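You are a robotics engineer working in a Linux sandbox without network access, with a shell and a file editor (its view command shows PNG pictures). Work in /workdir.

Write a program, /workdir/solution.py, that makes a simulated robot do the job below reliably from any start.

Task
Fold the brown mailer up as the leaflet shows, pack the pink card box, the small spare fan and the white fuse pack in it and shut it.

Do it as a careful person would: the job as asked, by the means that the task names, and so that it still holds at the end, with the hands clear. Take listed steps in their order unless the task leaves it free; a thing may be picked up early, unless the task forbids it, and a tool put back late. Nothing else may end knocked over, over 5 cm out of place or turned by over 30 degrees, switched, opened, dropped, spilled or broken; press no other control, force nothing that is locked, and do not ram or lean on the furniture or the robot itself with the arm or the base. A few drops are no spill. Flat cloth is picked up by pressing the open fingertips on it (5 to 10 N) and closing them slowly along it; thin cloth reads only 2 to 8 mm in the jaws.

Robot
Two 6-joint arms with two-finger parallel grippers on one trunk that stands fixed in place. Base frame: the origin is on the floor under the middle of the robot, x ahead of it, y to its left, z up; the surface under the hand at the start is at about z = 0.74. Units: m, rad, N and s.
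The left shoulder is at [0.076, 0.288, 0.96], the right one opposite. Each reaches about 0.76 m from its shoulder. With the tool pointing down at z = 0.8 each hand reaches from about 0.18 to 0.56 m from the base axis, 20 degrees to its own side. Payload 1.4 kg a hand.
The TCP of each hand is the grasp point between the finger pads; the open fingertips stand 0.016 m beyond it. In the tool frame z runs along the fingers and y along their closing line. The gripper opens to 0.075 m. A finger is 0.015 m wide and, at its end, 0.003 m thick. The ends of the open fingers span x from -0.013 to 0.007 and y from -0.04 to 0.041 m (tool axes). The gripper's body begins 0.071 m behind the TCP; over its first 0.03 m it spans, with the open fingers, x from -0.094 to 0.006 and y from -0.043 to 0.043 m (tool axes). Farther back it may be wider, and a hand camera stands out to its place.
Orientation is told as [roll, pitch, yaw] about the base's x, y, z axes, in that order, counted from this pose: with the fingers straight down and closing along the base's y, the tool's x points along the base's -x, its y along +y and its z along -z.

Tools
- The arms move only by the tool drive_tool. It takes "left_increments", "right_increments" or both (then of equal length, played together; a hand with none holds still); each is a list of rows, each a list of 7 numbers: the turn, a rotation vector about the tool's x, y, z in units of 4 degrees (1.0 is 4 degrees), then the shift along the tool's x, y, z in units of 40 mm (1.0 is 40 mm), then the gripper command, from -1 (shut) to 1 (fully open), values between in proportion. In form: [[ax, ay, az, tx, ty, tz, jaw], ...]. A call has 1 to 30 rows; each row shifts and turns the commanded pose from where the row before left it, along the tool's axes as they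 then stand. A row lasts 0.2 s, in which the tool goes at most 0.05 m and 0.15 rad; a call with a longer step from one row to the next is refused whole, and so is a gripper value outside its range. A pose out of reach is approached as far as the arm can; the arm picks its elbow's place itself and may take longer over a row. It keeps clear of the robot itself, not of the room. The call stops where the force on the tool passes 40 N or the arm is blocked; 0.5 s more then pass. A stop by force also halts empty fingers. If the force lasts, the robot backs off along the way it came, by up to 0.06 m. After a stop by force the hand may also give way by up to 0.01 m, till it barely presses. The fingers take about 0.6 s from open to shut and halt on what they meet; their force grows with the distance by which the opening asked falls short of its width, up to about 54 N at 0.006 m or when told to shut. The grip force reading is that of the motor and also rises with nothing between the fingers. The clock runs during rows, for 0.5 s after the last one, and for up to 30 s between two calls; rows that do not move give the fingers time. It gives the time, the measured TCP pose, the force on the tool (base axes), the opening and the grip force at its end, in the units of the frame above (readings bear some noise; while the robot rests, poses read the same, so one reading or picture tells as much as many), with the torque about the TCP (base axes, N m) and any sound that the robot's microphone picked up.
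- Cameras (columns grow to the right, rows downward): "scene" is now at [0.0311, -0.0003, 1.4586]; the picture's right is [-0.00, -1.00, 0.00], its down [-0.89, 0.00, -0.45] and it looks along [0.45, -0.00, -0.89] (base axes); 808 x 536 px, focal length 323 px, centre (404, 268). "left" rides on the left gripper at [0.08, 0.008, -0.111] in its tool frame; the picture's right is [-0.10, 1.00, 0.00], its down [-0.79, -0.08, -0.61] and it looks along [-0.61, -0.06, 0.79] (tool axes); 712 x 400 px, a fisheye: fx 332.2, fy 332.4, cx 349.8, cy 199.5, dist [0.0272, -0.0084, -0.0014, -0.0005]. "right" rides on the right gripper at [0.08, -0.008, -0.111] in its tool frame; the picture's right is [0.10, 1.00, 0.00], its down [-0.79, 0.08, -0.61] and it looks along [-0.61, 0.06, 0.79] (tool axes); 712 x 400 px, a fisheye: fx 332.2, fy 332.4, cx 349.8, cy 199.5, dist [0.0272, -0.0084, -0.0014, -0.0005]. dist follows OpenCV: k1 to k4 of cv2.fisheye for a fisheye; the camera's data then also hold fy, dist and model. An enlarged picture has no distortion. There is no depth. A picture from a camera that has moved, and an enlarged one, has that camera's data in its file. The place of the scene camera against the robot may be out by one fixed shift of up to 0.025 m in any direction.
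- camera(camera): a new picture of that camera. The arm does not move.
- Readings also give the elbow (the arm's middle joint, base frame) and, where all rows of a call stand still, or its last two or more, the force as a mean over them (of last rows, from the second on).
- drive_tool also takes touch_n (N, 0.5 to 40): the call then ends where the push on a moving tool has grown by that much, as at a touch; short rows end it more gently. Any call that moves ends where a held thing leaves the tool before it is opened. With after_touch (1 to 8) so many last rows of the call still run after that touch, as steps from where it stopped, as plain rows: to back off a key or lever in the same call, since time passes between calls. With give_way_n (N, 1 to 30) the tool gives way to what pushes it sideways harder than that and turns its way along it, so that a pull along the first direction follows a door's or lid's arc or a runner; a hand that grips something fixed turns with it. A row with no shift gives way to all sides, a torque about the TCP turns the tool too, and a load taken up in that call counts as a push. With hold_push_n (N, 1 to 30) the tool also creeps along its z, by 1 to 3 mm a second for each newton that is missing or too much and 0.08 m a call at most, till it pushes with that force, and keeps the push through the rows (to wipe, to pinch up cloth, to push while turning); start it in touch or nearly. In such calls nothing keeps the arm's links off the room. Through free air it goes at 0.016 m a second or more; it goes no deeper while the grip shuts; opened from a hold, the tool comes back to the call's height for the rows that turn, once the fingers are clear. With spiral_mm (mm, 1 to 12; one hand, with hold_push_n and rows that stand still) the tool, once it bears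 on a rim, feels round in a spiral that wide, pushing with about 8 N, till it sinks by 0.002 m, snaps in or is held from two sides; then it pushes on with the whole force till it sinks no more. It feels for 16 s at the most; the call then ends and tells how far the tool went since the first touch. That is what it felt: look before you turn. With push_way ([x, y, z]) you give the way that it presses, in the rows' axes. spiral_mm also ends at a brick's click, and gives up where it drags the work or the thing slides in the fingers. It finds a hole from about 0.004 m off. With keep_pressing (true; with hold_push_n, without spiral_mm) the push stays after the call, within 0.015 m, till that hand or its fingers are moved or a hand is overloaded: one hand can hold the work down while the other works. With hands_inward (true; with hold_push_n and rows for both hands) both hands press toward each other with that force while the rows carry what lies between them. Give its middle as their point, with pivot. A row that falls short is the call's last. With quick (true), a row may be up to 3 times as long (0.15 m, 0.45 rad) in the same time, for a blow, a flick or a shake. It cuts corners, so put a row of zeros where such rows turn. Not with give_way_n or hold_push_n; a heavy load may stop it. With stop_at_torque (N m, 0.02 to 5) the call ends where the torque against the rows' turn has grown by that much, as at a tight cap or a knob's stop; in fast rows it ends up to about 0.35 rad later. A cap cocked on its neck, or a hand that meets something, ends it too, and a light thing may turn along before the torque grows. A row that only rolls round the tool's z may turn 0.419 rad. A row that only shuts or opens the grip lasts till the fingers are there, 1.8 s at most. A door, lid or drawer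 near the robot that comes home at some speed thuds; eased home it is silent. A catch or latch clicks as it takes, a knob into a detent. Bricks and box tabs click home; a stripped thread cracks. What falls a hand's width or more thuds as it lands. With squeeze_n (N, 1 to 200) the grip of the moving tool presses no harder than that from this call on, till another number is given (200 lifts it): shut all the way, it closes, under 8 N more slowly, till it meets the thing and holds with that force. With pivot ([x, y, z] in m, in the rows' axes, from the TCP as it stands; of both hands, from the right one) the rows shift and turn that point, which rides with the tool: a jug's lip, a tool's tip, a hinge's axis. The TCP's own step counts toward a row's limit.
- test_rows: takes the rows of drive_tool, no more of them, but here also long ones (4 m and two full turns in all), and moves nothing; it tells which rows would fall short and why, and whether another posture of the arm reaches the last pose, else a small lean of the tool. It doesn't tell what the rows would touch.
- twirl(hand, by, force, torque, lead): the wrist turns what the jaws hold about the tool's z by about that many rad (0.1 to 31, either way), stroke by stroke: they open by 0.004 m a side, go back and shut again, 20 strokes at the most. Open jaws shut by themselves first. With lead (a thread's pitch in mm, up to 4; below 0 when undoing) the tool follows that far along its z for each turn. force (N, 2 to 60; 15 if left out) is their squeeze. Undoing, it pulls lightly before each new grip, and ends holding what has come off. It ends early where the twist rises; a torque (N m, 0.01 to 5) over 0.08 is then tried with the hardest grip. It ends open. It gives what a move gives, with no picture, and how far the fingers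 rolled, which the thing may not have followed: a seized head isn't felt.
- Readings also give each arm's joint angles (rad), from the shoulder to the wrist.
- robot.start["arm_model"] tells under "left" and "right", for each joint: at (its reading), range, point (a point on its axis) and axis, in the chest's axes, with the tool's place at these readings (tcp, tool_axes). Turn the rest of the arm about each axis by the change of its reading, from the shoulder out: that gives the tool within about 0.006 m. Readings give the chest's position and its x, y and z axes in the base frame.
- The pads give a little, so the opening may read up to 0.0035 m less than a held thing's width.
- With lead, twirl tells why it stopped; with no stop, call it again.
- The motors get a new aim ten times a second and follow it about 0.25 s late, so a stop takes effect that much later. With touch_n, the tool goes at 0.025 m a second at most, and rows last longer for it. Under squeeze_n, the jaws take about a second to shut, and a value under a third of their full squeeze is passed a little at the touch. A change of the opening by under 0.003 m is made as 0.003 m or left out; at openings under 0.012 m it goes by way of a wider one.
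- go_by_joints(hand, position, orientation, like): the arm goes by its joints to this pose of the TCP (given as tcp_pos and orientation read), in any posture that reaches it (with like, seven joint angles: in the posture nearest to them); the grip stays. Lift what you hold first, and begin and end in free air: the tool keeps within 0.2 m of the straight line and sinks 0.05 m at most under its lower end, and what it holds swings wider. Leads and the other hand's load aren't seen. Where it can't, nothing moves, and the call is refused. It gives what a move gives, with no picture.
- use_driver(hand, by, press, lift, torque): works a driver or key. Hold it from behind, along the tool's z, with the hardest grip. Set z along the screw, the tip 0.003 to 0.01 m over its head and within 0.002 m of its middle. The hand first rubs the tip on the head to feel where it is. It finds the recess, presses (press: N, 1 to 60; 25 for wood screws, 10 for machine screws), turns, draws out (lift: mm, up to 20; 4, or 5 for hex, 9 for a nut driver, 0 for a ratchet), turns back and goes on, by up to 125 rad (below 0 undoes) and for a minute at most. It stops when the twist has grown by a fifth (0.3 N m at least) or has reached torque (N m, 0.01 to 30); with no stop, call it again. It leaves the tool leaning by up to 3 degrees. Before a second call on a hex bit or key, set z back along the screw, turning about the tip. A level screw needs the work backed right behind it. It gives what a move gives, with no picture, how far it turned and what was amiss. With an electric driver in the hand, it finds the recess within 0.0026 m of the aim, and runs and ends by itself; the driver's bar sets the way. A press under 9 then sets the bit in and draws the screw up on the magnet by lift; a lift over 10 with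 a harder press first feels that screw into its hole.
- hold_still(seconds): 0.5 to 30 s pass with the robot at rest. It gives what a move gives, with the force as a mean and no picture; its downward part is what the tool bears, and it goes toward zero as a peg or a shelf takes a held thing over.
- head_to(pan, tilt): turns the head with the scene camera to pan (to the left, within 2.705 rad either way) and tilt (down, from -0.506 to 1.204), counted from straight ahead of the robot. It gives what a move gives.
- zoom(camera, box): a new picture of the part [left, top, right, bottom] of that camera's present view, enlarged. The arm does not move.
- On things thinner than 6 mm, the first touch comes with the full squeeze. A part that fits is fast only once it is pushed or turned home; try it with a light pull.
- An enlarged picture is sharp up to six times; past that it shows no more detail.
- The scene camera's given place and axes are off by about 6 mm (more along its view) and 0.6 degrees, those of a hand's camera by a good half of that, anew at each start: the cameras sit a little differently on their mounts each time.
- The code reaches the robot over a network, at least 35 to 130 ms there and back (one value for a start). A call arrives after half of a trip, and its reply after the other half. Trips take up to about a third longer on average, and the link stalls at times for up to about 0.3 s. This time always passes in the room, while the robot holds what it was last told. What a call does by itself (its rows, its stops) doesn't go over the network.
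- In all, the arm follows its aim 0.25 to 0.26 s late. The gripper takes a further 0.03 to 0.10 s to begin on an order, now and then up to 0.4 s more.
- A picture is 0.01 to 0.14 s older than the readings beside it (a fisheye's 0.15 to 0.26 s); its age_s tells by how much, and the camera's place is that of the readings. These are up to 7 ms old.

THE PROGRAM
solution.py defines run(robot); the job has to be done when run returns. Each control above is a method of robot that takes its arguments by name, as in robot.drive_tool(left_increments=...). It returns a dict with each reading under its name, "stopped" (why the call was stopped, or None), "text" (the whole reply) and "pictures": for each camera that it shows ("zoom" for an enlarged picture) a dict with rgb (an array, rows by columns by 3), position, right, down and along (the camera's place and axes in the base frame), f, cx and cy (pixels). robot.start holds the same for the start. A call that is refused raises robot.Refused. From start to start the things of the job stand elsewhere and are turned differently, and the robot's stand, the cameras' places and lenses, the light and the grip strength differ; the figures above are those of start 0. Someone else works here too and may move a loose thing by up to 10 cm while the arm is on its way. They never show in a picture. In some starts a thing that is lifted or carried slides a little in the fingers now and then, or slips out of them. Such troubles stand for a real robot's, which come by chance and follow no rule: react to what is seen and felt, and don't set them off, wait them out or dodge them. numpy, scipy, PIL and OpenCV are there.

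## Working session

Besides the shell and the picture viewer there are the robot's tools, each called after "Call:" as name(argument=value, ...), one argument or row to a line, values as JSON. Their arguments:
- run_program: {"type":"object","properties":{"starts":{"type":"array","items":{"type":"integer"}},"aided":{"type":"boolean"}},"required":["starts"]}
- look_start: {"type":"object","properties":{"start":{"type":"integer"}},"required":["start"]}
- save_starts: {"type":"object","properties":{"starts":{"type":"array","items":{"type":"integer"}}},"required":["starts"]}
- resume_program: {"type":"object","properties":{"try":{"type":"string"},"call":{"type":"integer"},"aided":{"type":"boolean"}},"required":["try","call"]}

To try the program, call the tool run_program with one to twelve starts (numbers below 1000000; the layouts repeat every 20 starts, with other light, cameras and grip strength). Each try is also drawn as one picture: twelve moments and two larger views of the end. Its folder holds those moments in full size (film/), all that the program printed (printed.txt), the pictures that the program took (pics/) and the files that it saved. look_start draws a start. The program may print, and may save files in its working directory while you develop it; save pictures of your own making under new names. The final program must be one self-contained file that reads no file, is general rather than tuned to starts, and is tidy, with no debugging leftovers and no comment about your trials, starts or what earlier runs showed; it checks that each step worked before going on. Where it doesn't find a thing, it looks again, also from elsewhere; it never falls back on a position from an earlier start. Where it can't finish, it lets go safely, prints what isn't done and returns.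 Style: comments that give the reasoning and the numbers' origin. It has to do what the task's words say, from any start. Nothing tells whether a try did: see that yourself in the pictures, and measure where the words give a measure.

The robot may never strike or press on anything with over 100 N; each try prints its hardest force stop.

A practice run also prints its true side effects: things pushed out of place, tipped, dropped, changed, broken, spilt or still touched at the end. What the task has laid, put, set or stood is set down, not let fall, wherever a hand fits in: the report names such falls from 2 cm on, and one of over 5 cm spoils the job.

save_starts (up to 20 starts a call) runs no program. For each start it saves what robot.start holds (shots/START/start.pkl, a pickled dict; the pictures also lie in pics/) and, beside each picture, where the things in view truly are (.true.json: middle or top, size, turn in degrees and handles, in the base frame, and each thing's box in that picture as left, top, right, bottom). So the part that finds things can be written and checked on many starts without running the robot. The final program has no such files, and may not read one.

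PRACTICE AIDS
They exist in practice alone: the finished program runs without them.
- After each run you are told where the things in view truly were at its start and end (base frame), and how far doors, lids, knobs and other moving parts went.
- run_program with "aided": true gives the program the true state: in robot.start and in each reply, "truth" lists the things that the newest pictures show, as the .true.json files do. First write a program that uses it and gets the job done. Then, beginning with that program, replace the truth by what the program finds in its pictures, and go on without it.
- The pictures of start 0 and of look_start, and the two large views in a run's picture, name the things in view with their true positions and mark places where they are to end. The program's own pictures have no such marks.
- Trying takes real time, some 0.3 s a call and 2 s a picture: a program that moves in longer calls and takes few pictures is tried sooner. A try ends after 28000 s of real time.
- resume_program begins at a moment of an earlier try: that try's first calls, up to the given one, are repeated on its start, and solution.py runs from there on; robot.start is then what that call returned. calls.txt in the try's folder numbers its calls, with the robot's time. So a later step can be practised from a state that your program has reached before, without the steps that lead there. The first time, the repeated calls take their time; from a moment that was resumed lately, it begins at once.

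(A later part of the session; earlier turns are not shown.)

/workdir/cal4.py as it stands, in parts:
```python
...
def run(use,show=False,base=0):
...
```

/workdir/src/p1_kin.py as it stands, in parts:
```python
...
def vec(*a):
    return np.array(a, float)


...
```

```bash
cd /workdir && cat motion.py dev.py; cat s4.py; ls runs | tail -5; ls runs/060* | head -30
```

```text
FRICTION_LAG = vec(5, 15, 10, 10, 9, 8)*1e-3
STIFFNESS = vec(80, 80, 80, 10, 10, 10)
SAG_SCALE = vec(1, 6, 5, 1.5, 0.5, 0.1)
class Trouble(Exception): pass
class Frame:
    def __init__(self, origin, R): self.origin, self.R = np.array(origin, float), R
    def point(self, p): return self.origin+self.R@np.array(p, float)
    def local(self, p): return (p-self.origin)@self.R
WORLD = Frame((0, 0, 0), np.eye(3))
def on_table(x, y, yaw): return Frame((x, y, TABLE), rz(rad(yaw)))
def tip_offset(finger, gap): return vec(0, finger*(max(gap, 0)/2+1.5), 16)
class Arm:
    def __init__(self, hand, reading):
        self.hand = hand; self.errors = np.zeros(18); self.gap = 75.; self.push = np.zeros(3)
        self.read(reading); self.sent = self.measured; self.lag = np.zeros(6); self.rebase()
    def read(self, reading):
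        h = self.hand
        self.measured = (1000*np.array(reading[h+'_tcp_pos']), Rotation.from_euler('xyz', reading[h+'_orientation']).as_matrix()@DOWN)
        self.opening = 1000*reading[h+'_opening']; self.force = -np.array(reading[h+'_force'])
    def joint_error(self, q): return self.errors[:6]+self.errors[12:]*gravity(self.hand, q)/SAG_SCALE
    def actual(self):
        q = inverse(self.hand, *self.measured); return forward(self.hand, q+self.joint_error(q))
    def rebase(self):
        self.goal = self.actual(); self.q = inverse(self.hand, *self.goal)
        self.lag = inverse(self.hand, *self.sent)-inverse(self.hand, *self.measured)
    def tip(self, finger=0):
        p, R = self.actual(); return p+R@tip_offset(finger, self.opening)
    def shortfall(self, way, finger=0):
        """force along a direction that would make up for what the tip lags behind its goal there"""
        p, R = self.goal; tip = p+R@tip_offset(finger, self.gap); _, _, P, A = chain(self.hand, inverse(self.hand, p, R))
        lever = np.cross(A, tip-P)@way; lag = (tip-self.tip(finger))@way
        return lag/(lever**2/STIFFNESS).sum()*1000, lag
    def plan(self, ways, frame=WORLD, step=20):
        """ways: dicts p (tip), R, gap, F, f (finger), step, n, joints"""
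        out = []; (p, R0), gap0, F0 = self.goal, self.gap, self.push; f = 0
        for w in ways:
            fr = w.get('frame', frame); f = w.get('f', f); p0 = p+R0@tip_offset(f, gap0)
            p1 = fr.point(w['p']) if 'p' in w else p0+fr.R@w.get('by', np.zeros(3)); R1 = fr.R@w['R'] if 'R' in w else R0
            gap1 = w.get('gap', gap0); F1 = fr.R@np.array(w['F'], float) if 'F' in w else F0; a = rotvec(R0.T@R1)
            if w.get('joints'):
                qa, qb = inverse(self.hand, p, R0), inverse(self.hand, p1-R1@tip_offset(f, gap1), R1)
                n = max(1, int(np.ceil(np.abs(qb-qa).max()/0.08)))
                while True:
                    L = [forward(self.hand, qa+(qb-qa)*k/n) for k in range(n+1)]
                    if all(np.linalg.norm(s[0]-t[0]) < 30 and np.linalg.norm(rotvec(s[1].T@t[1])) < 0.1 for s, t in zip(L, L[1:])): break
                    n += 1+n//5
                out += [(*s, gap1, F1, f) for s in L[1:]]
            else:
                n = w.get('n') or int(max(1, np.ceil(np.linalg.norm(p1-p0)/w.get('step', step)-1e-6), np.ceil(np.linalg.norm(a)/0.09), np.ceil(np.linalg.norm(F1-F0)/2.5)))
                n = max(n, int(np.ceil(np.linalg.norm(F1-F0)/2.5)))
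                for k in np.arange(1, n+1)/n:
                    R = R0@turn(a*k); gap = gap0+(gap1-gap0)*k if f else gap1
                    out.append((p0+(p1-p0)*k-R@tip_offset(f, gap), R, gap, F0+(F1-F0)*k, f))
            p, R0, gap0, F0 = out[-1][:4]
        return out
    def rows(self, path):
        rows = []
        for p, R, gap, F, f in path:
            q = inverse(self.hand, p, R); _, _, P, A = chain(self.hand, q)
            give = np.cross(A, p+R@tip_offset(f, gap)-P)@F/1000/STIFFNESS
            self.lag = np.clip(self.lag+2*(q+give-self.q), -FRICTION_LAG, FRICTION_LAG); self.q = q+give
            (p0, R0), (p1, R1) = self.sent, forward(self.hand, q-self.joint_error(q)+self.lag+give)
            rows.append([*map(float, np.degrees(rotvec(R0.T@R1))/4), *map(float, R0.T@(p1-p0)/40), float(np.clip(gap/37.5-1, -1, 1))])
            self.sent, self.goal, self.gap, self.push = (p1, R1), (p, R), gap, F
        return rows
class Body:
    def __init__(self, robot):
        self.robot = robot; self.reply = robot.start; self.arms = {h: Arm(h, robot.start) for h in SIDE}; self.sounds = []
    def note(self, reply):
        self.reply = reply
        for a in self.arms.values(): a.read(reply)
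        self.sounds += re.findall(r'heard: (.*)', reply['text'])
        odd = [l for l in reply['text'].split('\n') if l.strip() and not l.startswith(('time:', 'left_', 'right_', 'chest ', 'head pan', 'left joints allow', 'right joints allow'))]
        if odd: say('   NOTE', *odd)
    def move(self, frame, ways, step=20, **options):
        paths = {h: self.arms[h].plan(w, frame, step) for h, w in ways.items()}
        n = max(map(len, paths.values()))
        for h, path in paths.items():
            path += [path[-1]]*(n-len(path))
            m = [margin(inverse(h, *e[:2])) for e in path]
            if min(m) < 0.03: raise Trouble(f'out of reach for the {h} arm {np.argmin(m)}/{n} {inverse(h,*path[np.argmin(m)][:2])}')
        DEBUG(self, paths)
        i = 0
        while i < n:
            self.note(self.robot.drive_tool(**{h+'_increments': self.arms[h].rows(p[i:i+30]) for h, p in paths.items()}, **options))
            why = self.reply['stopped']
            if not why: i += 30; continue
            for h in paths: self.arms[h].sent = self.arms[h].measured
            if 'left the tool' not in why: raise Trouble('stopped: '+why)
            i += int(re.search(r'row (\d+)', why)[1])-1
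            at = {h: p[max(i-1, 0)] for h, p in paths.items()}
            self.note(self.robot.drive_tool(**{h+'_increments': self.arms[h].rows([(p, R, gap, F*k, f) for k in np.linspace(0, 1, 7)]) for h, (p, R, gap, F, f) in at.items()}))
    def wait(self, seconds): self.note(self.robot.hold_still(seconds=seconds))
CAL={(0, 'left'): [-0.0159, 0.0305, -0.0231, 0.0392, 0.0149, 0.0199, 0.002, -0.0002, -0.0019, 0.002, -0.0089, -0.0004, 0.0, -0.0057, 0.0039, 0.0147, -0.0047, -0.0043], (0, 'right'): [0.0013, -0.0486, 0.0361, -0.0502, -0.0191, 0.0235, 0.0057, -0.0011, -0.003, -0.001, 0.0018, 0.0008, 0.0, 0.0134, 0.007, 0.0094, 0.0126, -0.0005], (7, 'left'): [-0.0088, 0.0205, -0.0264, 0.0299, 0.01, 0.0248, 0.0007, -0.0024, -0.0028, -0.0063, -0.0002, 0.0002, -0.0, -0.0017, 0.0052, 0.015, -0.002, 0.0002], (7, 'right'): [-0.0079, -0.0208, 0.0133, -0.0206, -0.0213, -0.0009, -0.0041, 0.0048, -0.0042, 0.0056, 0.0014, -0.0015, -0.0, 0.0062, 0.007, 0.0062, 0.0027, 0.0003]}
import pickle
np.set_printoptions(precision=2,suppress=True,linewidth=200)
def say(*a):
    with open('log.txt','a') as f: print(*a,file=f)
def DEBUG(b,paths):
    n=max(map(len,paths.values())); g=[]
    for k in sorted(set(list(range(0,n,3))+[n-1])):
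        S={h:spheres(h,inverse(h,*e[:2]),max(e[2],0)) for h in SIDE for e in [paths[h][k] if h in paths else (*b.arms[h].goal,b.arms[h].gap)]}
        g.append((sgap(S['left'],S['right']),min(stand(a) for a in S.values()),min((a[2*NF:,2]-a[2*NF:,3]).min() for a in S.values())-TABLE))
    g=np.min(g,0)
    if g.min()<8: say('   TIGHT hands,stand,table',np.round(g))
TN={'front wall':'front','back wall':'back','lid':'lid','tuck flap':'tuck'}
for _n,_w in (('R','right'),('L','left')): TN.update({_w+' front ear':'fear'+_n,_w+' back ear':'bear'+_n,_w+' outer wall':'outer'+_n,_w+' wall top':'top'+_n,_w+' inner wall':'inner'+_n,_w+' lid wing':'wing'+_n})
class Dev(Body):
    def __init__(s,robot,start):
        super().__init__(robot); s.ang={}; s.T={}; s.shown={}; s.box=None
        for h,a in s.arms.items(): a.errors=np.array(CAL[start,h]); a.rebase()
        s.truth(robot.start); s.scene={k:v for k,v in robot.start['pictures']['scene'].items() if k!='rgb'}
    def note(s,r): super().note(r); s.truth(r)
    def truth(s,r):
        for t in r.get('truth',[]):
            n=t['name'].replace('brown mailer ',''); s.T[n]=t
            if n in TN: s.ang[TN[n]]=t['now']
            elif 'now' in t: s.ang[n]=t['now']
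        m=s.T['brown mailer']; s.box=on_table(1000*m['centre'][0],1000*m['centre'][1],m['yaw']); s.M=(round(1000*m['centre'][0]),round(1000*m['centre'][1]),round(1000*m['centre'][2])-741,m['yaw'],m['tilt'])
    def rep(s,tag,*hs,f=0,frame=None):
        fr=frame or s.box; o=tag+' '
        for h in hs: a=s.arms[h]; o+=f"{h[0]}{np.round(fr.local(a.tip(f))).astype(int).tolist()} g{a.opening:.0f} F{np.round(a.force@fr.R).astype(int).tolist()} ".replace(', ',',')
        st=dict(M=s.M,**{k:round(v) for k,v in s.ang.items()})
        say(o+' '.join(f'{k}={v}'.replace(' ','') for k,v in st.items() if s.shown.get(k,0)!=v)); s.shown=st
    def look(s,half=240,up=40):
        pic=s.scene
        d=(s.box.origin+[20,0,up])/1000-pic['position']; z=d@pic['along']
        u=pic['cx']+pic['f']*(d@pic['right'])/z; v=pic['cy']+pic['f']*(d@pic['down'])/z
        w=pic['f']*half/1000/z; hh=w*536/808
        r=s.robot.zoom(camera='scene',box=[int(u-w),int(v-hh),int(u+w),int(v+hh)]); s.truth(r); return r
    def snap(s,h): s.truth(s.robot.camera(camera=h))
    def park(s,*hs):
        s.move(WORLD,{h:[dict(p=(250,420*SIDE[h],934),R=DOWN,joints=True,F=(0,0,0))] for h in hs or SIDE})
    def mark(s,name):
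        s.wait(0.5); say('MARK',name,s.reply['time'])
        pickle.dump(({h:a.__dict__ for h,a in s.arms.items()},s.ang,s.T,s.scene),open(f'ck_{name}.pkl','wb'))
def resumed(robot,start):
    import base64
    A,ang,T,scene=pickle.loads(base64.b64decode(CK)); s=Dev.__new__(Dev); Body.__init__(s,robot); s.ang,s.T,s.shown,s.scene=ang,T,{},scene
    for h,a in s.arms.items(): a.__dict__.update(A[h])
    s.truth(robot.start); return s
from sim import *
from opt import es
import sys,time
exec(open('pack.py').read())
class D2(Dummy):
    def move(s,frame,ways,step=20,**o):
        ways=dict(ways)
        for h,w in ways.items():
            if w[0].get('joints'):
                a=s.arms[h]; e=a.plan([dict(w[0],joints=False,n=1)],frame)[-1]; a.goal=e[:2]; a.gap=e[2]; ways[h]=[dict(w[0],joints=False,n=1)]+w[1:]
        Dummy.move(s,frame,ways,step,**o)
        for h in ways:
            a=s.arms[h]; q=inverse(h,*a.goal)
            if margin(q)>-.2: S=spheres(h,q,0); s.far=max(s.far,(S[:,0]+S[:,3]-0.25*(S[:,2]-740)).max())
    def park(s,*hs):
        for h in hs or SIDE: s.put(h,WORLD,(250,420*SIDE[h],934),DOWN)
def travel(b,h,frame,goal): b.move(frame,{h:[dict(goal,joints=True)]})
def hold(b,P,s,lean): g=front_grip(s,lean); b.put(holder(s),P,g['p'],g['R'])
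def st_front(b,P,k): fold_front(b,P); b.park('right'); take_front(b,P,1,k[0])
def st_crease(b,P,k): hold(b,P,1,k[0]); crease_back(b,P,k[0])
def st_back(b,P,k): hold(b,P,1,k[0]); b.wait=lambda t:0; b.move(P,{'left':[front_grip(1,k[0])]}); fold_back(b,24,k[0])
def st_right(b,P,k):
    hold(b,P,1,k[0]); b.move(P,{'left':[front_grip(1,k[0],5)]}); ang=dict(front=85,back=85,lid=-12)
    fold_ear(b,1,P,'bear',ang); fold_ear(b,1,P,'fear',ang); right_back_wall(b,1,P,78); roll_side(b,1,FrontHold(b,k[0])); SideHold(b,1,P)
def st_left(b,P,k):
    H=SideHold(b,1,P); ang=dict(front=85,back=85,lid=-12)
    fold_ear(b,-1,P,'bear',ang); fold_ear(b,-1,P,'fear',ang); roll_side(b,-1,H)
def st_wing(b,P,k): take_front(b,P,1,k[0]); fold_wing(b,1,P,-17)
def st_close(b,P,k): b.box=P; take_front(b,P,1,k[0]); b.park('left'); crease_tuck(b,1,P,-17); shut_lid(b,1,P,12,69)
ST=dict(front=(st_front,(372,0,-90)),crease=(st_crease,(392,0,-105)),back=(st_back,(420,55,-127)),right=(st_right,(455,30,-100)),left=(st_left,(450,-30,-80)),wing=(st_wing,(450,10,-108)),close=(st_close,(460,0,-131)))
def ev(name,x,y,yaw,lean=20,every=4):
    b=D2(every); b.far=0; b.park(); P=on_table(x,y,yaw); b.box=P; ST[name][0](b,P,[lean]); w=b.worst(); w.pop('tablel',0); w.pop('tabler',0)
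    return w,b.far
def show(w,n=4): return ' '.join(f'{k}:{v:.0f}@{t}' for k,(v,t) in sorted(w.items(),key=lambda e:e[1][0])[:n])
if __name__=='__main__':
  for n,(f,P) in ST.items():
    t=time.time(); w,far=ev(n,*P); print(n,P,show(w),round(far),round(time.time()-t,2))
059_start7
060_start0
060_start12
060_start2
060_start7
runs/060_start0:
calls.txt
ck_cal.pkl
film
film.png
log.txt
pics
printed.txt
sights.pkl
solution.py

runs/060_start12:
calls.txt
film
film.png
log.txt
pics
printed.txt
solution.py

runs/060_start2:
calls.txt
ck_cal.pkl
film
film.png
log.txt
pics
printed.txt
sights.pkl
solution.py
```

```bash
cd /workdir && cat > cal5.py <<'E'
from cal4 import *
import cal4
run('o',True,base=1); run('og',True,base=1); run('o',True,base=2);run('o',True,base=3); run('os',base=2); run('ob',base=2); run('ok',base=2)
for k in (0,0.5,1.5):
    cal4.SAG=vec(0,3.5,9,8.5,0,0)*1e-3*k; print(k); run('o',base=2)
E
python3 cal5.py; cat start0/pics/000_scene.json | head -50
```

```text
0 left 84 [] [ 9.5  1.5 -1.6 -0.1 -8.6 -0. ]
0 right 62 [] [-8.4 -2.7 -1.2 -4.4 -5.1 -0.3]
2 left 54 [] [  6.4   2.7  -1.7   2.2 -12.4   0.4]
2 right 47 [] [ 4.9 -2.2 -0.6  1.3 -3.8  0.1]
7 left 56 [] [ 6.3  1.5 -2.7  1.1 -9.9  0.1]
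7 right 55 [] [-4.  -1.  -2.  -2.3 -8.2 -0.4]
o 1 chi2 358 evidence 778 [0.8 1.1 1.  2.8 2.9 2.7] 426
0 left 81 [-0.   0.3  5.3 -1.8  2.6  0.3] [  9.7   1.4  -1.4  -1.1 -10.1  -0. ]
0 right 52 [ 0.   3.4 -2.5  0.9  4.2  4.2] [-7.7 -2.5 -1.8 -2.9 -6.7 -0.3]
2 left 52 [ 0.  -1.   0.  -2.4  2.1 -2.3] [  6.4   2.6  -1.6   1.6 -13.6   0.4]
2 right 44 [ 0.  -0.3 -4.9  0.9  2.9  0.4] [ 4.9 -2.3 -0.6  1.4 -6.9  0.1]
7 left 49 [-0.  -1.2 -1.2 -0.9  4.5  1. ] [  6.2   1.7  -2.1  -0.6 -13.3   0.1]
7 right 43 [ 0.   1.  -6.8  1.2  4.4  3.9] [ -3.9  -1.   -1.9  -1.  -10.9  -0.4]
og 1 chi2 321 evidence 792 [0.8 1.1 0.9 2.6 2.5 2.3] 426
0 left 63 [] [ 10.1   1.6  -2.   -0.3 -10.1  -0.2]
0 right 45 [] [-8.9 -2.8 -1.3 -4.  -6.  -1.1]
2 left 38 [] [  7.    3.   -2.4   1.9 -14.2   1.1]
2 right 40 [] [ 5.5 -2.6 -0.8  1.2 -4.5  0.5]
7 left 42 [] [  6.8   1.6  -3.6   1.  -11.8   0.1]
7 right 49 [] [-4.2 -1.1 -2.4 -2.1 -9.5 -1.3]
o 2 chi2 276 evidence 734 [0.8 1.1 1.  2.6 3.  2.7] 426
0 left 58 [] [ 10.2   1.6  -2.1  -0.4 -10.5  -0.5]
0 right 41 [] [-9.1 -2.8 -1.3 -3.9 -6.2 -2.2]
2 left 34 [] [  7.1   3.1  -2.6   1.9 -14.6   2.1]
2 right 39 [] [ 5.7 -2.7 -0.8  1.2 -4.7  1. ]
7 left 39 [] [  6.8   1.6  -3.8   0.9 -12.2   0.2]
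7 right 47 [] [-4.2 -1.1 -2.5 -2.  -9.8 -2.6]
o 3 chi2 258 evidence 742 [0.8 1.1 1.  2.6 3.  2.6] 426
os 2 chi2 230 evidence 811 [0.8 1.1 0.9 2.5 2.7 2.3] 426
ob 2 chi2 233 evidence 744 [0.8 1.1 0.9 2.5 2.6 2.2] 426
ok 2 chi2 221 evidence 805 [0.7 1.1 0.8 2.4 2.6 2.2] 426
0
o 2 chi2 352 evidence 811 [0.9 1.2 1.1 3.  4.1 2.8] 426
0.5
o 2 chi2 289 evidence 748 [0.8 1.1 1.  2.7 3.3 2.7] 426
1.5
o 2 chi2 311 evidence 770 [0.8 1.2 1.  2.8 3.3 2.6] 426
{"position": [0.0311, -0.0003, 1.4586], "right": [-0.0043, -1.0, 0.0], "down": [-0.8913, 0.0039, -0.4534], "along": [0.4534, -0.002, -0.8913], "f": 323.0, "cx": 404.0, "cy": 268.0, "age_s": 0.139}
```

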